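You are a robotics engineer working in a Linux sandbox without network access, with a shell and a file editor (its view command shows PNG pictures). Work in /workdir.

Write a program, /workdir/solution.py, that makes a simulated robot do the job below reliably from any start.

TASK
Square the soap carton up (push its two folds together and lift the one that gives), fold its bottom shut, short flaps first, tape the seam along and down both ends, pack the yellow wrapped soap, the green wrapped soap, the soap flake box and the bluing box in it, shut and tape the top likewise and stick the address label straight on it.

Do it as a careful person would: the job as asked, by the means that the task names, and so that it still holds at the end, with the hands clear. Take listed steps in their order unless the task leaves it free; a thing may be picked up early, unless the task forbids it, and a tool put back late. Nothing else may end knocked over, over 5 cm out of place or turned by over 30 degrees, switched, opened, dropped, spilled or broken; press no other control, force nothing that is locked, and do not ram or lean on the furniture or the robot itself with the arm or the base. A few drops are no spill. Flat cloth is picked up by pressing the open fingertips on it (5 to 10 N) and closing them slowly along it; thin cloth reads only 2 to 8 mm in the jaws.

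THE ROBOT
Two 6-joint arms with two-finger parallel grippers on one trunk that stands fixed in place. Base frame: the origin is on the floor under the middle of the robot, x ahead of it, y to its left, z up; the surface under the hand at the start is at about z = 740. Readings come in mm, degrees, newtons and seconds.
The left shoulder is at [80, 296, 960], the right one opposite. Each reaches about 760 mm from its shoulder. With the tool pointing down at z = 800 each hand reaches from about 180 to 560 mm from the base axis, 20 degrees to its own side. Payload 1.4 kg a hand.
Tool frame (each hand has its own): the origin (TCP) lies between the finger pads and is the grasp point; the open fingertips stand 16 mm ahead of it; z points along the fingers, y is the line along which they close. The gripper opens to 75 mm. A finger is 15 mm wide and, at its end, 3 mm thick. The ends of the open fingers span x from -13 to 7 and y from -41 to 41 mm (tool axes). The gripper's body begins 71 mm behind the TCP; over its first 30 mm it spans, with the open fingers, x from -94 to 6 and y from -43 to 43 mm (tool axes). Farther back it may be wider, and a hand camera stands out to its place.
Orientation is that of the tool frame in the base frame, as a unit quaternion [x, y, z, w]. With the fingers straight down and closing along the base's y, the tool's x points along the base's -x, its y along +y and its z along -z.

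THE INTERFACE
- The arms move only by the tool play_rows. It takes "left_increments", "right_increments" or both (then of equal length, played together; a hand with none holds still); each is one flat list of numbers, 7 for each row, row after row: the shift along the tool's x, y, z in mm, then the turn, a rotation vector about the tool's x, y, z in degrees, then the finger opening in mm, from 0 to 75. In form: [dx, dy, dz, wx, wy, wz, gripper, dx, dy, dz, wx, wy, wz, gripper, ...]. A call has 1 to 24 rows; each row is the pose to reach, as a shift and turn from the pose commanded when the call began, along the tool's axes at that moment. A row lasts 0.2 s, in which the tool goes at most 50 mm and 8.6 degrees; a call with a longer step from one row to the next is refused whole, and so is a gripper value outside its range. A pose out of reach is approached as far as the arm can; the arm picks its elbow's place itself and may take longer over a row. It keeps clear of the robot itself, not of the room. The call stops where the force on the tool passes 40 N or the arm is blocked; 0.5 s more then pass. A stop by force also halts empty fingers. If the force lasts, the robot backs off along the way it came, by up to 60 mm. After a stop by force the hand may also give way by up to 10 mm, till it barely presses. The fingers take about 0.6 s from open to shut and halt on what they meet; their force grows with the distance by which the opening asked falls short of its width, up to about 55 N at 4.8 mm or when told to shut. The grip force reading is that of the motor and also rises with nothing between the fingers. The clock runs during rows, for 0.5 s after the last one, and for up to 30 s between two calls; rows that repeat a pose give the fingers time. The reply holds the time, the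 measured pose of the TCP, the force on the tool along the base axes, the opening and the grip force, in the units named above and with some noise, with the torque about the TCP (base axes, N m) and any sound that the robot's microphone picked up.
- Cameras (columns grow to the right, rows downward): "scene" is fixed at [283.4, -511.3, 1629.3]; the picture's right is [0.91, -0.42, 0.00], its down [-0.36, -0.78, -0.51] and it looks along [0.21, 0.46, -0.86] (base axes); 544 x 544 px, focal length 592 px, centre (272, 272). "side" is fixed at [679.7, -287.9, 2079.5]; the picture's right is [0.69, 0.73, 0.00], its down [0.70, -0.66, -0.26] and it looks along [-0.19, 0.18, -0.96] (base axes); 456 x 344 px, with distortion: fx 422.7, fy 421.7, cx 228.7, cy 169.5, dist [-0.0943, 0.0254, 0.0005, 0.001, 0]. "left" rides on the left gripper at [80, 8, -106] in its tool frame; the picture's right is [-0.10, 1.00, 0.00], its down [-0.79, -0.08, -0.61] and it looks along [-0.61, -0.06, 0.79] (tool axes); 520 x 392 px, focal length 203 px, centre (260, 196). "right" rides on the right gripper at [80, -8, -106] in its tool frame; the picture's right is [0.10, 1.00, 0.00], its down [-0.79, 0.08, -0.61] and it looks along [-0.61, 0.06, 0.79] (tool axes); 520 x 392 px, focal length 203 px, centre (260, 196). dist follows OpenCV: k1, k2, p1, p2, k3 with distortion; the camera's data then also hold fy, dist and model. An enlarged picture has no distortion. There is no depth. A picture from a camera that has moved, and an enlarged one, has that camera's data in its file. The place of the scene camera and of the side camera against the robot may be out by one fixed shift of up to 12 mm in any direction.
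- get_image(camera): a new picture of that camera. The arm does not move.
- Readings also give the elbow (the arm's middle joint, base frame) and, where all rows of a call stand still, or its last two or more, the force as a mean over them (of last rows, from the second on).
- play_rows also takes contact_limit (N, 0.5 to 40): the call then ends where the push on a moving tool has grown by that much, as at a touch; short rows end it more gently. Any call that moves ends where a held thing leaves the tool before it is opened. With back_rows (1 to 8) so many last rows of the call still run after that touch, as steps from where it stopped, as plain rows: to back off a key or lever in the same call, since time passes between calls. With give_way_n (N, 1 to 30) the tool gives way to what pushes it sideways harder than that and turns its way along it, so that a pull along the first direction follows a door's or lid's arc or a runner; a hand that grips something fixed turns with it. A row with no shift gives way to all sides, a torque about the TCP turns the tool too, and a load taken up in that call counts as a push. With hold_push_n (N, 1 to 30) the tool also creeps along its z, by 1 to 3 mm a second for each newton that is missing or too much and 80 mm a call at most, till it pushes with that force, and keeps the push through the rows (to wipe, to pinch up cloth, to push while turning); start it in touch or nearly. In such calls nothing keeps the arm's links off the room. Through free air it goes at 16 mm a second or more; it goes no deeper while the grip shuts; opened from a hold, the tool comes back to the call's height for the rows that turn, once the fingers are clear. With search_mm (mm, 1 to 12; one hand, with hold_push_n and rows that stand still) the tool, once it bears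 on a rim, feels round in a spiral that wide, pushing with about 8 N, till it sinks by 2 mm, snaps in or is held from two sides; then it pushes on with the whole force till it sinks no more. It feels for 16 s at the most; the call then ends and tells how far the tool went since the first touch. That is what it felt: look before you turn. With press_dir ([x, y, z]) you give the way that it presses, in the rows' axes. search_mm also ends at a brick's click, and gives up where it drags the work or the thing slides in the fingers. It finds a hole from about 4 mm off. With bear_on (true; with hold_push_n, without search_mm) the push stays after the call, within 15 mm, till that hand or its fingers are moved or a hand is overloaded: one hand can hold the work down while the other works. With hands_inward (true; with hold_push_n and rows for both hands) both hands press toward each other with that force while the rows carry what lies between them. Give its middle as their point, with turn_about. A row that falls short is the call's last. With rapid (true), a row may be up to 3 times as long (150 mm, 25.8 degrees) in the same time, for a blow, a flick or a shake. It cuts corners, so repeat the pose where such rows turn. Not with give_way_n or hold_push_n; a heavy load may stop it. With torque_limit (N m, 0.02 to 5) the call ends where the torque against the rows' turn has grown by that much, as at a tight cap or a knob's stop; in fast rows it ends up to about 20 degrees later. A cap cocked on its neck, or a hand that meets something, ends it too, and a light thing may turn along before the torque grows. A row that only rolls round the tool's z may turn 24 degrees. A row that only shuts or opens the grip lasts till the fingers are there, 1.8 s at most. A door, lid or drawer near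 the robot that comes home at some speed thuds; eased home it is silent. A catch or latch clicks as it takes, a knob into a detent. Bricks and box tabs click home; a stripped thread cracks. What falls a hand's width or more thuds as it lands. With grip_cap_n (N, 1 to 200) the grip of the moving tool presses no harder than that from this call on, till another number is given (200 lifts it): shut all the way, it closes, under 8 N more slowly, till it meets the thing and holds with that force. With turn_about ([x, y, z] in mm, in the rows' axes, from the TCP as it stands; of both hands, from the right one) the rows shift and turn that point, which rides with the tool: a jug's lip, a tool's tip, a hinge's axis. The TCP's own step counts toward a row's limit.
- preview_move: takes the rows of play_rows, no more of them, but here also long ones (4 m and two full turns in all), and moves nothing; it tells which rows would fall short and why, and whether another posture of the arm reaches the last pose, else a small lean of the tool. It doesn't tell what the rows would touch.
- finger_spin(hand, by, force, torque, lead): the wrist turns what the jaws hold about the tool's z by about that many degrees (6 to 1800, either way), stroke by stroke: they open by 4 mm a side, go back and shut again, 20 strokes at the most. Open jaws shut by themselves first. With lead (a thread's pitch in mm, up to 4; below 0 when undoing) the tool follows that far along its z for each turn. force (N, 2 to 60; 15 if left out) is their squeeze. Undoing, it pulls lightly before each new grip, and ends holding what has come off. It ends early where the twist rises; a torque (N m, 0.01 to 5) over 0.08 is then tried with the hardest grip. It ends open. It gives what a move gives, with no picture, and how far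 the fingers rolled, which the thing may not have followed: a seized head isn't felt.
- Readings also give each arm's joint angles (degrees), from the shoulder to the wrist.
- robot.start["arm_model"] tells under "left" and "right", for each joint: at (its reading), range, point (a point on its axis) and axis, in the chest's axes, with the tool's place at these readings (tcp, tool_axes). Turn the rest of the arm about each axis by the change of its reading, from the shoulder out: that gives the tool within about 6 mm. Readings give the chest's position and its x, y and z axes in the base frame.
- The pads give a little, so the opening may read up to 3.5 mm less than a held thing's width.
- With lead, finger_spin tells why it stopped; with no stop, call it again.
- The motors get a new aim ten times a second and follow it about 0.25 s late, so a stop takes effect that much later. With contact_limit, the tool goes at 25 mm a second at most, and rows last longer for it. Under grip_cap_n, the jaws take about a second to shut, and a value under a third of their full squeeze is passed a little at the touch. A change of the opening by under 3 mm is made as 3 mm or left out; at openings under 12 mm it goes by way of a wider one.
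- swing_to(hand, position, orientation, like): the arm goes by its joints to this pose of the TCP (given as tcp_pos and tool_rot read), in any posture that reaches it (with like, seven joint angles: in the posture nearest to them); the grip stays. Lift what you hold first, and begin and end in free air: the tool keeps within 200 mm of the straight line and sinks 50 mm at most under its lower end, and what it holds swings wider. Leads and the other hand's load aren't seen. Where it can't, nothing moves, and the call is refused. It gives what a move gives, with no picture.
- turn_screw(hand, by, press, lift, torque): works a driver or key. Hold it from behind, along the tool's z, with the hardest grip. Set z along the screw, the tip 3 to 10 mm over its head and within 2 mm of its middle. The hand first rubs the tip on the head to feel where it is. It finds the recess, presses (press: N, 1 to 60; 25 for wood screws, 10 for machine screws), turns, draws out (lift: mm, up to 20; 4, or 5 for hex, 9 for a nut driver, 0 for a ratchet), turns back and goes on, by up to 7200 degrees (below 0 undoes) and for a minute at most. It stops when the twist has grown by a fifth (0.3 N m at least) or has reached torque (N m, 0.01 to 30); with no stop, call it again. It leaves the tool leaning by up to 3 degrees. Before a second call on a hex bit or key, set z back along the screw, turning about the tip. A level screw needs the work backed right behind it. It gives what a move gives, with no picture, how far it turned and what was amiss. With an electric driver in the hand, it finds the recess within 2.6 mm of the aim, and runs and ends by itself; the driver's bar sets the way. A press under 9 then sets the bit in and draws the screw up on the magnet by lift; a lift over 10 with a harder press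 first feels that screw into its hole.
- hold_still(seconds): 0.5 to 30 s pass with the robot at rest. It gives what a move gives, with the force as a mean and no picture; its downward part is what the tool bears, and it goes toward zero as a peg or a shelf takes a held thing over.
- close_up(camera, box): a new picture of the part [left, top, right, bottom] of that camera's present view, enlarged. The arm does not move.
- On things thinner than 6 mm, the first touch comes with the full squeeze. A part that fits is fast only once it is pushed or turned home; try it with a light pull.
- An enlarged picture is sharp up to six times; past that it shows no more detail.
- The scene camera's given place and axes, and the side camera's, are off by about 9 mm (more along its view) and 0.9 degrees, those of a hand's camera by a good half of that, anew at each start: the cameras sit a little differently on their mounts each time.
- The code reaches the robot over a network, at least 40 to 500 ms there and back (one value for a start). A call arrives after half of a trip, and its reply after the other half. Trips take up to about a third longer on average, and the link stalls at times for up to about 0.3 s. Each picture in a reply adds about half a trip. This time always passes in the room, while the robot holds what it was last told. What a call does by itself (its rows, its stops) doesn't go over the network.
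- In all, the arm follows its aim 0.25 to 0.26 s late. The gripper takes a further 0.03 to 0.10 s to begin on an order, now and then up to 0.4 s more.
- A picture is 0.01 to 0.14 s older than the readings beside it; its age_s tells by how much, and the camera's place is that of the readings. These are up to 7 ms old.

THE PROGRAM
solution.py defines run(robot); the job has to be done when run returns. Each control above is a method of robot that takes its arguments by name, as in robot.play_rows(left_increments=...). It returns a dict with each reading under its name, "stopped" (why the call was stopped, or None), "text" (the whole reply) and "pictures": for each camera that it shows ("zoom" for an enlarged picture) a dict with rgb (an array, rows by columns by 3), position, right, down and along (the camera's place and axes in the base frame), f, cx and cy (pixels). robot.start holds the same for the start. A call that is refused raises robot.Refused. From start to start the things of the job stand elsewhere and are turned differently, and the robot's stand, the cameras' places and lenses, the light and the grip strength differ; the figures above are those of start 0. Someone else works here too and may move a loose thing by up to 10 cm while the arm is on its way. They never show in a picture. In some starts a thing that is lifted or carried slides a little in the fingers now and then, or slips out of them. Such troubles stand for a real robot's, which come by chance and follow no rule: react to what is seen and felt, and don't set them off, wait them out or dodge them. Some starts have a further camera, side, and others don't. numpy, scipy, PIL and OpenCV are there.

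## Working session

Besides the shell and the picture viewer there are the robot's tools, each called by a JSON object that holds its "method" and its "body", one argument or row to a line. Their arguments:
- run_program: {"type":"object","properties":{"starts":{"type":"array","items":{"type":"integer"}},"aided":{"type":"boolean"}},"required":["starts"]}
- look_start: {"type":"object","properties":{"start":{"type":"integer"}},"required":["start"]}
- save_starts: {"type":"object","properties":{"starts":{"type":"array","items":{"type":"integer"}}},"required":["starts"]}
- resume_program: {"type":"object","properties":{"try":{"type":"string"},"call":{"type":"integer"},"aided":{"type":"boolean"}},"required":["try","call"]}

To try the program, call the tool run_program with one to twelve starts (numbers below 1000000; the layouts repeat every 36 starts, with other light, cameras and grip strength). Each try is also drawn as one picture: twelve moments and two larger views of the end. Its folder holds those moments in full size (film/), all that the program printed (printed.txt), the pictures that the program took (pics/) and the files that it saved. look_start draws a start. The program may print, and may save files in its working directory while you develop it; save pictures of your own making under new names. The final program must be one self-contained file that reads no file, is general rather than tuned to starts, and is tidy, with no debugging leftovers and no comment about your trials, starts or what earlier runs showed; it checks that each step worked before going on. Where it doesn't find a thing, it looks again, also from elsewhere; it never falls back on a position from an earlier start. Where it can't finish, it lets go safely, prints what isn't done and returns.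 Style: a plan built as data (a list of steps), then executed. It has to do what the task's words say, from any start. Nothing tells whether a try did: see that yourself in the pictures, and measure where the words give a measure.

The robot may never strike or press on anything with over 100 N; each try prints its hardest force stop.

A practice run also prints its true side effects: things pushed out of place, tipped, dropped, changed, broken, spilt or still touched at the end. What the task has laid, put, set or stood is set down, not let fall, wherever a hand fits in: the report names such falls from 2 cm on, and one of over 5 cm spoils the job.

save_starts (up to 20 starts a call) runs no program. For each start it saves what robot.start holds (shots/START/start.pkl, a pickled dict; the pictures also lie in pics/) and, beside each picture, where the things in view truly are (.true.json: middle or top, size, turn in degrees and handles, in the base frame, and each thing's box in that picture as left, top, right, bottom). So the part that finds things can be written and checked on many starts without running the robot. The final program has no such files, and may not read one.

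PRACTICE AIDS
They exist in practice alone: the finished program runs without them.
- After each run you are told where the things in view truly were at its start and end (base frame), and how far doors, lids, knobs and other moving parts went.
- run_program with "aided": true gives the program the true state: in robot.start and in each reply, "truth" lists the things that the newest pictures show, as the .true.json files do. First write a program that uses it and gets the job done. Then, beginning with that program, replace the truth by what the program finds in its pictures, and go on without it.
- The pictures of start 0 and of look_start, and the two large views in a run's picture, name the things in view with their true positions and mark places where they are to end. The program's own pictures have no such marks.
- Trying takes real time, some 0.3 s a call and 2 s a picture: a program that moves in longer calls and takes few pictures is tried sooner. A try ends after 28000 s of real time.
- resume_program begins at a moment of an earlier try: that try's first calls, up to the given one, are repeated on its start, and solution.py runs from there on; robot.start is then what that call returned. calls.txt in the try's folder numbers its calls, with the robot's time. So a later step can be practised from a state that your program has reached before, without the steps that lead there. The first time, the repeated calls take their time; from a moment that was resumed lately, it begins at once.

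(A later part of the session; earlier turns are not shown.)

```bash
cd /workdir; ls; wc -l src/*.py; cat mk
```

```text
__pycache__
dev
last
mk
pics
runs
shots
solution.py
src
src_old
start0
   175 src/a_base.py
    68 src/b_shape.py
   238 src/c_calib.py
   173 src/d_rig.py
   194 src/e_plan.py
    53 src/f_carton.py
    20 src/g_gun.py
   166 src/h_see.py
   215 src/i_things.py
   209 src/j_job.py
   306 src/k_goods.py
   217 src/l_square.py
   142 src/m_turn.py
   205 src/n_flaps.py
   259 src/o_tape.py
   110 src/p_label.py
    96 src/y_run.py
  2846 total
#!/bin/sh
cd /workdir; cat src/[a-y]_*.py dev/dbg.py "$@" > solution.py; python3 -m py_compile solution.py; date +%T
```

```bash
cd /workdir; cat src/l_square.py; cat src/y_run.py
```

```text
# ---------------------------------------------------------------- making room and squaring the carton

PAD, PAD_NORMAL = vec(0, 7.7, 3), vec(0, cos(20), sin(20))
RAMP, LOW_RAMP = -32, -43


def at_fold(hand, front, across, height, lean, force=(0, 0), spin=0.0):
    """A closed hand with its fingertip (left) or the finger's outside (right) in the carton's middle plane."""
    point, axes = (TIP if hand == "left" else PAD), front.R @ rx(lean) @ DOWN @ turn(spin * PAD_NORMAL)
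    pose = Pose(front((0, across, height)) - axes @ point, axes)
    return pushing(hand, pose, front.R @ vec(0, *force), point) if any(force) else pose


def at_corner(front, wall, spin, push=0.0, draw=0.0):
    """The right hand under the fold that rises, pushing along the right wall and drawing it round."""
    force = push * vec(cos(wall), -sin(wall)) + draw * vec(sin(wall), cos(wall))
    return at_fold("right", front, -114 - 170 * cos(wall) - 3 * sin(wall), 7.5 + 170 * sin(wall),
                   np.interp(wall, (35, 65, 90, 135), (0, -25, -28, -36)), force, np.interp(wall, (20, 70), (0, spin)))


def corner_spin(rig, front):
    """The spin of the right hand that leaves its joints most room on the fold's way, and that room."""
    rooms = {spin: min(rig.room("right", at_corner(front, wall, spin)) for wall in (35, 70, 90, 110, 137))
             for spin in range(-60, 61, 10)}
    spin = max(rooms, key=lambda s: min(rooms[s], 15) - abs(s) / 20)
    return spin, rooms[spin]


def flat_block(front):
    return span(front, (-137, 137), (-292, 122), (0, 15))


def squaring_zone(front):
    """The space that carton and hands sweep in squaring and the quarter turn."""
    return [span(front, (-137, 165), (-292, 125), (0, 180)), span(front @ Pose((0, 120, 0), rx(43)), (-137, 137), (0, 175), (-4, 60)),
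            span(front, (-12, 45), (120, 215), (0, 100)), span(front, (-20, 100), (130, 235), (28, 100)),
            span(front, (-12, 55), (-332, -290), (0, 100))]


def working_zone(work):
    return [span(work, (-150, 130), (-135, 135), (0, 250))]


def needed_room(job):
    """The space to be kept free; its last block is for handing goods over."""
    return squaring_zone(job.square_at) + working_zone(job.work) + [span(Pose(hand_over_spot(job)), (-55, 55), (-55, 55), (0, 50))]


def drag_routes(start, goal):
    back = Pose((goal.p[0], *start.p[1:]), start.R)
    return [[start, goal], [start, back, goal], [start, Pose(back.p, goal.R), goal], [start, Pose(goal.p, start.R), goal]]


def drag_zone(route):
    return [flat_block(a.towards(b, share)) for a, b in zip(route, route[1:]) for share in (0.25, 0.5, 0.75, 1)]


def choose_places(job):
    """Where to square the carton, how to draw it there and where to work on it: in easy reach,
    clear of the feeder and the gun, and with few goods in the way."""
    rig, things, start = job.rig, job.things(), job.carton.front()
    fixed = np.vstack([block.dots() for block in things["feeder"] + things["gun"]])
    goods = [good.dots() for good in job.goods.values()]
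    room_now = np.minimum(clearances(fixed, [flat_block(start)]) - 1, 15)

    def crowding(zone, wanted):
        return np.max(wanted - clearances(fixed, zone), initial=0) + 1.5 * sum(clearances(g, zone).min() < 12 for g in goods)

    def work_cost(work):
        off_table = max(0, job.table.near + 135 - work.p[0])
        return crowding(working_zone(work), 22) + math.dist(work.p[:2], (420, -175)) / 8 + off_table / 3

    job.work = min((Pose((x, y, TABLE), rz(35)) for x in range(385, 441, 11) for y in range(-215, -140, 10)), key=work_cost)
    options = []
    for x, y, yaw in itertools.product(range(370, 441, 14), range(-246, -60, 16), (0, 4, 8)):
        front = Pose((x, y, TABLE), rz(yaw))
        cost = crowding(squaring_zone(front), 15) + max(0, job.table.near + 90 - x) + math.dist((x, y), (400, -170)) / 40
        options.append((cost, front))
    best = np.inf, None, None
    for cost, front in sorted(options, key=lambda option: option[0]):
        if cost > best[0]:
            break
        pressed = {"left": at_fold("left", front, 122, 0, RAMP, (-20, -12)), "right": at_fold("right", front, -286, 36, 0, (22, 0))}
        rooms = [rig.room(h, pose) for h, pose in pressed.items()] + [corner_spin(rig, front)[1]]
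        cost += max(0, 10 - min(rooms)) * 1.5
        for route in drag_routes(start, front):
            best = min(best, (cost + crowding(drag_zone(route), room_now) + len(route) / 3, front, route), key=lambda b: b[0])
    cost, job.square_at, job.route = best
    job.zone = drag_zone(job.route) + needed_room(job)
    log('places', job.square_at.p, heading(job.square_at.R[:, 0]), 'route', len(job.route), 'work', job.work.p, 'cost %.1f %.1f' % (cost, work_cost(job.work)))  # DEV


def in_way(job, name):
    return clearances(job.goods[name].dots(), job.zone[:-1]).min() < 8


def make_room(job):
    """Sets aside the goods that lie where the carton and the hands will need room."""
    choose_places(job)
    for _ in range(len(GOODS) + 2):
        names = [name for name in GOODS if in_way(job, name)]
        if not names:
            return
        shift_good(job, min(names, key=lambda name: PickPlan(job, name, "left").strain), False)
    raise Trouble("goods still lie in the way")


def gather_goods(job):
    """While the carton is still flat, fetches the goods that would be hard to reach beside the standing one."""
    job.zone, upright = needed_room(job), at_work(job, SHUT)
    for name in sorted(GOODS, key=lambda name: math.dist(job.goods[name].pose.p, arm_base("left"))):
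        def hard():
            return in_way(job, name) or PickPlan(job, name, "left", carton=upright).strain > EASY

        if hard() and loosen(job, name) < FEASIBLE and hard() or in_way(job, name):
            shift_good(job, name, False)


def drag_plan(job, route):
    """For each hand, its pose on the flat carton as a function of the carton's place and of a gap."""
    presses = {}
    for hand, middle in (("left", 25), ("right", -175)):
        def press(x, front, gap=0.0, middle=middle):
            point = front((limited(x[0], 105), middle + limited(x[1], 80), 11))
            return touching(leaning(front, *x[2:]), point, UP, gap)

        def stances(x):
            pressed = [Stance({hand: pushing(hand, press(x, front), (-2, 0, -7))}, commanded=True) for front in route[1:]]
            return pressed + [Stance({hand: press(x, front, gap)}, [span(front, (-137, 137), (-292, 122), (0, 10))])
                              for front in route for gap in (0, 35)]

        usual = (-10, 30, -5, 18, 0) if hand == "left" else (-10, 0, 0, -8, 0)
        x, left = tune(stances, usual, (40, 35, 12, 12, 30), job.obstacles("carton"), [(-70, 110, -30, -35 * SIDE[hand], 0)])
        log('  drag', hand, x, round(left, 1))  # DEV
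        presses[hand] = functools.partial(press, x)
    return presses


def flat_off(job, place):
    """How far the flat carton lies from a place; once it has opened, that no longer counts."""
    return np.dot(job.carton.front().gap(place), (1, 4)) * (job.carton.wall < 10)


def draw_near(job):
    """Slides the flat carton to where it is to be squared, under a fingertip of each hand."""
    rig = job.rig
    for attempt in range(4):
        if flat_off(job, job.square_at) < 14 + 6 * attempt:
            return

        def plan():
            route = [job.carton.front()] + job.route[1 if flat_off(job, job.route[0]) < 40 else -1:]
            presses = drag_plan(job, route)
            return {h: presses[h](route[0], 35) for h in HANDS}, (route, presses)

        route, presses = approach(job, plan, dict.fromkeys(HANDS, 0))

        def pressing(front, toward):
            drags = {h: presses[h](toward)(TIP) - presses[h](front)(TIP) for h in HANDS}
            return {h: pushing(h, presses[h](front), 3 * d / (np.linalg.norm(d) + 0.5) - 7 * UP) for h, d in drags.items()}

        rig.both([{h: presses[h](route[0]) for h in HANDS}, pressing(route[0], route[0])], step=12, rest=1)
        rig.both([pressing(a.towards(b, k), a.towards(b, k + 0.1)) for a, b in zip(route, route[1:])
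                  for k in np.linspace(0, 1, 5)], step=12, spin=3, rest=2)
        st(rig, 'dragged')  # DEV
        rig.both([pressing(route[-1], route[-1]), {h: presses[h](route[-1], 60) for h in HANDS}], step=15, rest=1)
        job.carton.pose = lying(route[-1], job.carton.wall)
        see_carton(job, reach=48, swing=12)
    raise Trouble("the flat carton does not come along")


def square_up(job):
    """Pushes the two folds together and lifts the right one, then leans the walls over so that they stay square."""
    rig = job.rig

    def plan():
        front, wall = job.carton.front(), job.carton.wall
        right = at_fold("right", front, -308, 50, 0) if wall < 10 else at_corner(front, wall, 0).shifted(front.R @ (0, -25, 25))
        return {"left": at_fold("left", front, 160 + max(0, wall - 60), 50, RAMP if wall < 60 else LOW_RAMP), "right": right}, None

    if flat_off(job, job.square_at) > 36:
        draw_near(job)
    approach(job, plan, dict.fromkeys(HANDS, 0))
    if flat_off(job, job.square_at) > 44:
        raise Trouble("the flat carton has been moved")
    front, start = job.carton.front(), job.carton.wall
    spin = corner_spin(rig, front)[0]
    left, right = (functools.partial(at_fold, hand, front) for hand in HANDS)
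    job.mishaps = [Carton(lying(front, wall), wall) for wall in (2, 20, 45, 70)]
    rig.both([{"left": left(135, 8, RAMP if start < 60 else LOW_RAMP),
               "right": right(-308, 20, 0) if start < 10 else at_corner(front, start, spin).shifted(front.R @ (0, -18, 6))}], step=20)
    if start < 10:
        rig.follow({"left": [left(128, 2, RAMP), left(122, 0, RAMP, (-6, -8)), left(122, 0, RAMP, (-7, -12))],
                    "right": [right(-297, 13, 0, (0, -2)), right(-290, 13, 0, (4, -1)), right(-290, 13, 0, (7, 0)),
                              right(-288, 36, 0, (8, 2))]}, step=8)
        rig.both([{"left": left(122, 0, RAMP, (-20, -12)), "right": right(-286, 36, 0, (22, 0))}], step=10, spin=3, rest=1)
    rising = []
    for wall in np.r_[np.arange(max(15, start), 100, 5), 100]:
        push = np.interp(wall, (10, 25, 45, 80, 100), (20, 13, 7, 6, 8)) * (1 if start < 10 else min(1, (wall - start + 4) / 14))
        rising.append({"left": left(124, 0, np.interp(wall, (55, 95), (RAMP, LOW_RAMP)), (-push * max(0, cos(wall)) - 1.5, -6)),
                       "right": at_corner(front, wall, spin, push, 2)})
    rig.both(rising, step=14, spin=4, rest=1)
    dev_note(job, 'square')  # DEV
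    job.carton = Carton(lying(front, 100), 100)
    rig.go("left", left(140, 16, LOW_RAMP), left(205, 110, LOW_RAMP))
    job.travel({"left": left(320, 190, -15)})
    rig.go("right", *[at_corner(front, wall, spin, 6, 1.8) for wall in np.linspace(105, 138, 7)], step=14)
    rig.wait(8)
    dev_note(job, 'over')  # DEV
    rig.go("right", *[at_corner(front, wall, spin, 3) for wall in np.linspace(138, 88, 8)],
           at_corner(front, 88, spin).shifted(front.R @ (0, -25, 30)), step=20)
    job.carton = Carton(lying(front, 88), 88)
    stand_back(job)
    see_carton(job, reach=32, swing=8)
    if abs(job.carton.wall - 90) > 9:
        raise Trouble("the carton has not come square")

# ---------------------------------------------------------------- the plan

def closing(end):
    return [(f"fold the {end}'s far long flap", fold_long_flap, "far"),
            (f"fold the {end}'s near long flap", fold_long_flap, "near"),
            (f"tape the {end}", tape)]


PLAN = [("find the things", survey),
        ("make room", make_room),
        ("draw the flat carton near", draw_near),
        ("bring the goods within reach", gather_goods),
        ("square the carton up", square_up),
        ("turn it bottom up", turn_bottom_up),
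        ("fold the bottom's short flaps", fold_short_flaps),
        ("set the carton in its place", bring_to_work),
        *closing("bottom"),
        ("turn it upright", turn_upright),
        *[(f"pack the {name}", pack, name) for name in GOODS],
        ("set the packed carton in its place", bring_to_work, 40, 8),
        ("fold the top's short flaps", fold_short_flaps),
        *closing("top"),
        ("put the tape gun back", return_gun),
        ("stick the label on", stick_label),
        ("check the label", check_label)]
TRIES = 6


def set_down(job, hand):
    """Puts away the gun or the good that a hand still holds; if that has slipped out, finds it again."""
    rig, name = job.rig, job.holding[hand][0]
    if name != "label" and rig.opening(hand) < 12:
        job.let_be(hand, job.gun if name == "gun" else job.goods.get(name))
        job.lost[name] = hand
    elif name == "gun":
        lay_gun(job, job.gun)
    elif name in GOODS:
        put(job, hand, job.goods[name], LIFT, 22)


def let_go(job):
    """After trouble: both hands let go of the carton, put away what they hold and draw back."""
    rig, way_out, job.keeping = job.rig, job.keeping, None
    end_pressing(job)
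    for hand in HANDS:
        rig.go(hand, rig.pose(hand), may_stop=True)
        if hand not in job.holding and rig.opening(hand) > rig.grip[hand] + 1:
            rig.set_grip(hand, min(rig.opening(hand) + 22, 75), grip_cap_n=200)
    for hand in HANDS:
        near = job.carton and clearances(rig.balls(hand), job.obstacles()).min() < 15
        if hand == "right" and way_out:
            rig.go(hand, *way_out, step=15, may_stop=True)
        elif near and hand not in job.holding:
            rig.go(hand, rig.pose(hand).backed(60), step=20, may_stop=True)
    for hand in list(job.holding):
        set_down(job, hand)


def look_again(job):
    """After trouble: finds the carton as it now stands, and whatever has slipped from the fingers."""
    stand_back(job)
    see_carton(job, reach=32, swing=8, widely=True)
    while job.lost:
        name, hand = job.lost.popitem()
        if name in GOODS:
            job.goods[name] = hand == "right" and search_carton(job, name) or search_good(job, name)
        elif name == "gun":
            job.gun = search(job, find_gun, "tape gun")


def attempt(what, step, *arguments):
    try:
        step(*arguments)
    except (Trouble, arguments[0].rig.robot.Refused) as trouble:
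        print(f"{what}: {trouble}")
        dev_trouble(arguments[0], what, trouble)  # DEV
        return False
    return True


def run(robot):
    job = Job(robot)
    job, first = dev_start(job)  # DEV
    for number, (what, step, *arguments) in enumerate(PLAN):
        if not dev_step(job, number, first, what): continue  # DEV
        for _ in range(TRIES):
            if attempt(what, step, job, *arguments):
                break
            if attempt("let go", let_go, job) and job.carton:
                attempt("look again", look_again, job)
        else:
            print("Not done:", "; ".join(later[0] for later in PLAN[number:]))
            return
        dev_done(job, number, what)  # DEV
    print("The carton is packed, taped and labelled.")
```

```bash
cd /workdir; cat src/j_job.py; cat src/k_goods.py | head -150
```

```text
# ---------------------------------------------------------------- what is known, and looking again

SURVEY = {"left": [(12, 5, 104, 66, 90, 10), (12, 8, 100, 62, 112, -55), (40, -2, 108, 62, 116, -80),
                   (20, 22, 80, 48, 80, -75), (8, 8, 116, 42, 56, 40), (20, 18, 86, 76, 72, 85)],
          "right": [(6, 5, 104, 66, 90, 5), (-12, 8, 100, 62, 112, -62), (14, -2, 108, 62, 118, -100),
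                    (20, 22, 80, 48, 80, -75), (8, 8, 116, 42, 56, 40), (20, 18, 86, 76, 72, 85)]}
REST = {"left": forward("left", (-5, 2, 98, 72, 90, 0)), "right": forward("right", (-18, 2, 98, 72, 90, 0))}
GUN_BLOCKS = [span(Pose(), (-297, -160), (18, 42), (-29, 18)), span(Pose(), (-165, -52), (-5, 112), (-29, 29)),
              span(Pose(), (-60, 12), (-12, 35), (-29, 27))]
LOOKOUT = {"left": (345, 65, 1085, 100), "right": (255, -355, 952, 0)}
THING_MATCH, CARTON_MATCH, CLEAR_MATCH = 0.4, 0.16, 0.215


class Job:
    """The robot, and all that is known of the table and the things on it."""

    def __init__(self, robot):
        self.rig = Rig(robot)
        self.table = self.carton = self.gun = self.gun_home = self.feeder = None
        self.goods, self.packed, self.clutter, self.mishaps = {}, {}, [], []
        self.square_at = self.route = self.work = self.zone = self.keeping = None
        self.holding, self.pressing, self.lost = {}, False, {}

    def things(self):
        """Blocks for each of the loose things on the table."""
        things = {name: [block] for name, block in self.goods.items()}
        if self.gun:
            things["gun"] = [block.moved(self.gun) for block in GUN_BLOCKS]
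        if self.feeder:
            things["feeder"] = [FEEDER.moved(self.feeder), Block(self.feeder, LABEL)]
        if self.carton:
            things["carton"] = self.carton.blocks()
        carried = [name for name, _ in self.holding.values()]
        return {name: blocks for name, blocks in things.items() if name not in carried}

    def other_goods(self, name):
        return [good for other, good in {**self.goods, **self.packed}.items() if other != name and other not in self.lost]

    def take_up(self, hand, name, grasp, balls):
        self.holding[hand], self.rig.held[hand] = (name, grasp), placed(grasp.inv(), balls)

    def let_be(self, hand, place):
        name, self.rig.held[hand] = self.holding.pop(hand)[0], NOTHING
        if name in GOODS:
            self.goods[name] = place
        if name == "gun":
            self.gun = place

    def obstacles(self, *without):
        return self.clutter + [b for name, blocks in self.things().items() if name not in without for b in blocks]

    def travel(self, goals, grips=None, **options):
        """Takes hands to their goals; an idle hand that would be in the way goes to rest."""
        for hand, goal in list(goals.items()):
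            idle = OTHER[hand] not in goals and not (self.keeping or self.pressing)
            wanted = np.vstack([hand_balls(hand, p, 75, inverse(hand, p)) for p in (goal, goal.backed(-80))])
            if idle and balls_apart(wanted, self.rig.balls(OTHER[hand])).min() < 60:
                goals = {**goals, OTHER[hand]: REST[OTHER[hand]]}
        travel(self.rig, goals, self.obstacles(), grips, **options)


def look_round(job, postures=range(6)):
    """Views of the whole table from several postures of both arms."""
    views = []
    for k in postures:
        job.travel({h: forward(h, SURVEY[h][k]) for h in HANDS}, {h: 75 for h in HANDS if h not in job.holding}, rest=2)
        views += [job.rig.look(camera) for camera in (CAMERAS if k == 1 else HANDS)]
    return views


def sure(found, least, what):
    pose, match = found
    if match < least:
        raise Trouble(f"the {what} is not to be seen")
    return pose


def survey(job):
    """Calibrates arms and cameras by views of the table, and finds all things in them."""
    rig = job.rig
    views = look_round(job)
    calibration = calibrate(views, rig.nominal_mounts)
    log('calibrated', calibration['good'], calibration['miss'])  # DEV
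    if min(calibration["good"][h] for h in HANDS) < 150:
        raise Trouble("the cameras show too little of the table")
    rig.adopt(calibration)
    Stance.offsets = rig.offsets
    dump('survey.pkl', dict(views=[plain(v) for v in views], start=list(DEV.truth.values())))  # DEV
    middle = level_grid(np.arange(330, 640, 10.0), np.arange(-450, 250, 10.0), TABLE)
    for camera in CAMERAS:
        tints = [chroma(v.sample(v.rgb, middle))[v.sees(middle)] for v in views if v.camera == camera]
        rig.casts[camera] = np.median(np.vstack(tints), axis=0) - WOOD
    for view in views:
        view.cast = rig.casts[view.camera]
    table = job.table = Table(views)
    for name in sorted(GOODS):
        job.goods[name] = sure(find_good(views, table, name, job.other_goods(name)), THING_MATCH, name)
    job.feeder = sure(find_label(views, table), THING_MATCH, "label")
    job.gun = job.gun_home = sure(find_gun(views, table), THING_MATCH - 0.1, "tape gun")
    job.carton = Carton(sure(find_flat(views, table), CARTON_MATCH, "carton"), 2.0)
    job.clutter = table.clutter(views, [b for blocks in job.things().values() for b in blocks])
    dev_survey(job, views)  # DEV


def stand_back(job, hands=HANDS):
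    """Takes hands to where they look down on the carton and leave the scene camera's view of it free."""
    def pose(x):
        return Pose(x[:3], tool_axes(vec(*job.carton.pose.p[:2], TABLE + 50) - x[:3], (-1, 0, -1)) @ rz(x[3]))

    job.travel({h: pose(tune(lambda x: [Stance({h: pose(x)}, openings={h: 75})], LOOKOUT[h], (25, 25, 20, 20), job.obstacles())[0])
                for h in hands}, rest=2)


def see_carton(job, *flaps, reach=16, swing=5, widely=False):
    """Measures where the carton is and how the named upper flaps stand; gives how far it was off (mm).
    job.mishaps lists the other ways in which it may have come to lie."""
    before, screens = job.carton, job.obstacles("carton")[len(job.clutter):]

    def fitted(guess, far, turned):
        sight = Sight(views, guess.pose.p, 250 + far, screens)
        seen = Carton(sight.fit(guess.model(), guess.pose, far, turned), guess.wall, guess.upper, guess.lower)
        loose_walls = seen.upper == seen.lower == OPEN and (job.mishaps or seen.wall > 10)
        if loose_walls:
            seen = fit_walls(sight, seen)
        for flap in flaps:
            seen.upper[flap] = flap_angle(sight, seen, flap)
        if flaps or loose_walls:
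            seen.pose = sight.fit(seen.model(), seen.pose, 6, 1)
        return seen, sight.match(seen.model(), seen.pose) * (1.5 if seen.upper == seen.lower == SHUT else 1)

    for last_look in (bool(job.keeping or job.holding or job.pressing), True):
        views = job.rig.look_at(before.pose.p, 460 + 2 * reach)
        seen, match = fitted(before, reach, swing)
        if match < CLEAR_MATCH + 0.04 * bool(job.mishaps):
            log('   weak %.2f' % match)  # DEV
            searches = [(before, 112, 36)] + [(guess, 72, 20) for guess in job.mishaps]
            if widely and match < CARTON_MATCH:
                views = [job.rig.look(camera) for camera in CAMERAS]
                searches += [(guess, 200, 60) for guess in (before, *job.mishaps)]
            other, fit = max((fitted(*search) for search in searches), key=lambda option: option[1])
            if fit > max(match + 0.03, CLEAR_MATCH - 0.02):
                seen, match = other, fit
        dev_carton(job, views, seen, match, flaps)  # DEV
        off = np.dot(before.pose.gap(seen.pose), (1, 2.5))
        if job.mishaps:
            least = CARTON_MATCH if last_look else CLEAR_MATCH
        else:
            least = CARTON_MATCH - last_look * (0.07 if off < 8 else 0.04)
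        if match > least:
            job.carton, job.mishaps = seen, []
            return off
        if last_look:
            raise Trouble("the carton is not to be seen as it should stand")
        stand_back(job)


def fit_walls(sight, carton):
    """The open carton with the angle between its walls measured."""
    for step, count, reach, swing in ((3.0, 6, 24, 2.3), (1.5, 2, 4.5, 0.6)):
        options = [carton.sheared(wall) for wall in np.clip(carton.wall + step * np.arange(-count, count + 1), 2, 135)]
        models = [option.model() for option in options]
        for option, model in zip(options, models):
            option.pose = sight.best_near(model, option.pose, reach, swing, step)[0]
        carton = options[np.argmax([sight.match(m, o.pose, max(1.2, 0.7 * step)) for o, m in zip(options, models)])]
    return carton


def flap_angle(sight, carton, flap):
    def score(angle, blur):
        return sight.scores(carton.flap_model(flap, angle), carton.pose, np.zeros((1, 3)), blur)[0]

    angles = np.arange(-15, 58 if flap in LONG_FLAPS else 121, 3.0)
    if flap in LONG_FLAPS and carton.upper[flap] == 90:
        shut = score(90, 2.1)
        angles = [a for a in angles if score(a, 2.1) > (max(20, 8 + 1.6 * shut) if 31 < a < 46 else 25 + 3 * max(shut, 0))]
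        if not angles:
            return 90.0
    rough = max(angles, key=lambda a: score(a, 2.1) * (1.5 if abs(a - carton.upper[flap]) < 13 else 1))
    return max(rough + np.arange(-2, 3.0), key=lambda a: score(a, 1.2))


def approach(job, plan, grips, *flaps):
    """Takes hands to the start that plan() gives with its moves, again if the carton has moved meanwhile."""
    for _ in range(3):
        start, moves = plan()
        job.travel(start, grips, rest=1)
        if see_carton(job, *flaps) < 11:
            if any(job.rig.aim[h].gap(start[h])[0] > 10 for h in start):
                job.travel(start, grips, rest=1)
            return moves
    raise Trouble("the carton does not stay in place")


def see_close(job, model, guess, size, hand, least=THING_MATCH):
    """The pose of a thing that is about at guess, from a close look; None if it is not there."""
    views = job.rig.look_at(guess.p, size + 120, ("scene", hand))
    pose, match = best_fit(views, model, [guess], size, 16, 16, job.carton.blocks())
    dev_thing(job, views, model, guess, pose, match)  # DEV
    return pose if match > least else None


def search(job, find, what):
    """Looks for a thing all over the table: from where the hands are, then from elsewhere."""
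    found, match = find([job.rig.look(camera) for camera in CAMERAS], job.table)
    log('   searched', what, match)  # DEV
    if match > THING_MATCH + 0.1:
        return found
    return sure(find(look_round(job, (1, 3, 5)), job.table), THING_MATCH - 0.1, what)

# ---------------------------------------------------------------- moving and packing the goods

EASY, FEASIBLE, LIFT = 6.0, 13.0, 62.0
SLOTS, FLOOR = dict(zip(GOODS, (34, -34, 34, -34))), 1.5 * BOARD - LONG_HINGE


def good_grasp(size, along, pitch=0.0):
    return Pose((limited(along, size[0] / 2 - 12), 0, 23 - size[2] / 2), ry(pitch) @ rx(180))


def both_ways(good):
    return [Block(good.pose @ Pose(R=rz(a)), good.size) for a in (0, 180)]


def tipped(good, lean):
    """The pose of one of the goods as it is tipped onto a long edge."""
    return (good.pose @ Pose(R=rx(lean))).shifted(good.size[1] / 2 * abs(sin(lean)) * UP)


def grasp_stances(hand, good, grasp, lean=0.0):
    """At one of the goods and just clear of it."""
    core, pose = Block(good.pose, good.size - (0, 20, 0)), tipped(good, lean) @ grasp
    return [Stance({hand: p}, [core], {hand: round(good.size[1] + 22)}) for p in (pose, pose.backed(80), pose.shifted(LIFT * UP))]


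def slot_of(job, name):
    """Where it is to lie in the carton: two side by side and two on these, clear of the left flap's swing."""
    size, box = job.goods[name].size, job.carton.pose
    place = vec(SLOTS[name], -22, FLOOR + size[2] / 2)
    for below in [good for other, good in job.packed.items() if SLOTS[other] == SLOTS[name]]:
        place[2] += below.size[2]
    return Block(box @ Pose(place, rz(90)), size)


def over_flaps(good):
    """How far above its place it clears the open flaps."""
    return TABLE + 2 * LONG_HINGE + FLAP + 20 - (good.pose.p[2] - good.size[2] / 2)


def slot_stances(job, name, grasp, lean):
    slot = slot_of(job, name)
    walls, pose = carton_blocks(job.carton.pose, job.carton.upper, solid=False), tipped(slot, lean) @ grasp
    return [Stance({"right": pose.shifted(share * over_flaps(slot) * UP)}, walls, {"right": round(slot.size[1] + 8)})
            for share in (0, 0.3, 1)]


def awkwardness(hand, good, obstacles):
    """The strain of taking it in one of the plainest ways."""
    return min(worst(grasp_stances(hand, way, good_grasp(good.size, 12, pitch)), obstacles)
               for way in both_ways(good) for pitch in (6, 22))


class PickPlan:
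    """How a hand takes one of the goods: which way round, where, and leaning how far there and in the carton."""

    def __init__(self, job, name, hand, to_pack=False, carton=None):
        plans = []
        for good in both_ways(job.goods[name]):
            def stances(x):
                grasp = good_grasp(good.size, *x[:2])
                for stance in grasp_stances(hand, good, grasp, limited(x[2], 22)):
                    stance.others = (carton or job.carton).blocks()
                    yield stance
                if to_pack:
                    yield from slot_stances(job, name, grasp, x[3])

            usual = (8 + 4 * to_pack, 4 * to_pack, 0, -SLOTS[name] / 5)
            x, left = tune(stances, usual, (6, 14, 4, 5), job.obstacles(name, "carton"))
            plans.append((left + np.abs(x[1:3]) @ (0.06, 0.25), good, x))
        self.strain, self.good, x = min(plans, key=lambda plan: plan[0])
        self.grasp, self.lean, self.packing_lean = good_grasp(self.good.size, *x[:2]), limited(x[2], 22), x[3]
        log('   plan', name[:6], hand, x, round(self.strain, 1))  # DEV


def search_good(job, name):
    return search(job, functools.partial(find_good, name=name, others=job.other_goods(name)), name)


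def search_carton(job, name):
    """The block of one of the goods if it lies in the open carton."""
    box, slot = job.carton.pose, slot_of(job, name)
    job.travel({"right": (slot.pose @ good_grasp(slot.size, 12, 4)).shifted(over_flaps(slot) * UP)}, {"right": 60}, rest=1)
    levels = [box @ Pose((0, -10, FLOOR + height), rz(90)) for height in (0, 38)[:1 + bool(job.packed)]]
    good, match = fit_good(job.rig.look_at(box.p, 320), name, levels, 72, job.other_goods(name), job.carton.blocks())
    log('   in carton', name, match, good and box.inv()(good.pose.p))  # DEV
    return good if match > THING_MATCH else None


def still_there(job, name, hand):
    """Measures anew where one of the goods lies, and tells whether that is about where it was thought to."""
    good = job.goods[name]
    pose = see_close(job, good_model(GOODS[name][0], good.size), good.pose, 110, hand)
    job.goods[name] = Block(pose, good.size) if pose else search_good(job, name)
    return pose and sum(pose.gap(good.pose)) < 18


def pick(job, name, hand, to_pack=False):
    rig = job.rig
    for _ in range(4):
        plan = PickPlan(job, name, hand, to_pack)
        good = job.goods[name] = plan.good
        grasp = plan.grasp
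        if plan.strain > FEASIBLE + 5:
            raise Trouble(f"no way to take hold of the {name}")
        job.travel({hand: (tipped(good, plan.lean) @ grasp).backed(80)}, {hand: round(good.size[1] + 22)}, rest=2)
        if still_there(job, name, hand):
            break
    else:
        raise Trouble(f"the {name} does not stay in place")
    pose = tipped(job.goods[name], plan.lean)
    close_in(rig, hand, (pose @ grasp).backed(40), pose @ grasp)
    rig.set_grip(hand, 0, rest=6, grip_cap_n=25)
    if rig.opening(hand) < 20:
        raise Trouble(f"the fingers missed the {name}")
    length, width, height = good.size
    balls = np.array([(x, 0, 0, max(width, height) / 2 + 2) for x in np.linspace(-1, 1, 4) * (length / 2 - 16)])
    job.take_up(hand, name, Pose(pose.inv()(rig.pose(hand).p) * (1, 0, 1), grasp.R), balls)
    rig.go(hand, rig.aim[hand].shifted(LIFT * UP), step=18)
    if not -6 < rig.opening(hand) - width < 5:
        raise Trouble(f"the {name} sits askew in the fingers")
    return plan


def close_in(rig, hand, start, pose):
    """Brings the fingers exactly to a pose, straight from a start just before it."""
    rig.go(hand, start, step=25, rest=1)
    rig.settle(hand, start)
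    lag = rig.aim[hand].p - rig.pose(hand).p
    rig.go(hand, pose.shifted(lag * (1, 1, 0)), step=14, rest=1)
    rig.settle(hand, pose, tries=2)


def put(job, hand, place, height, wide, lean=0.0):
    """Sets down what the hand holds, from this high above its place, and withdraws the same way."""
    rig, (name, grasp) = job.rig, job.holding[hand]
    pose, near = tipped(place, lean) @ grasp, min(height, 48)

    def lower(goal, slack, step, rest):
        rig.go(hand, goal, step=step, rest=rest)
        if rig.pose(hand).p[2] > goal.p[2] + slack:
            rig.go(hand, pose.shifted(height * UP), step=25)
            job.lost.update(dict.fromkeys(set(job.goods) - {name}))
            raise Trouble(f"something is in the way of the {name}")

    job.travel({hand: pose.shifted(height * UP)}, step=36, rest=1)
    for above in sorted({max(height - 55, near), near}, reverse=True):
        lower(pose.shifted(above * UP), 18, 25, 1)
    rig.settle(hand, pose.shifted(near * UP), tries=2)
    lag = (rig.aim[hand].p - rig.pose(hand).p) * (1, 1, 0)
```

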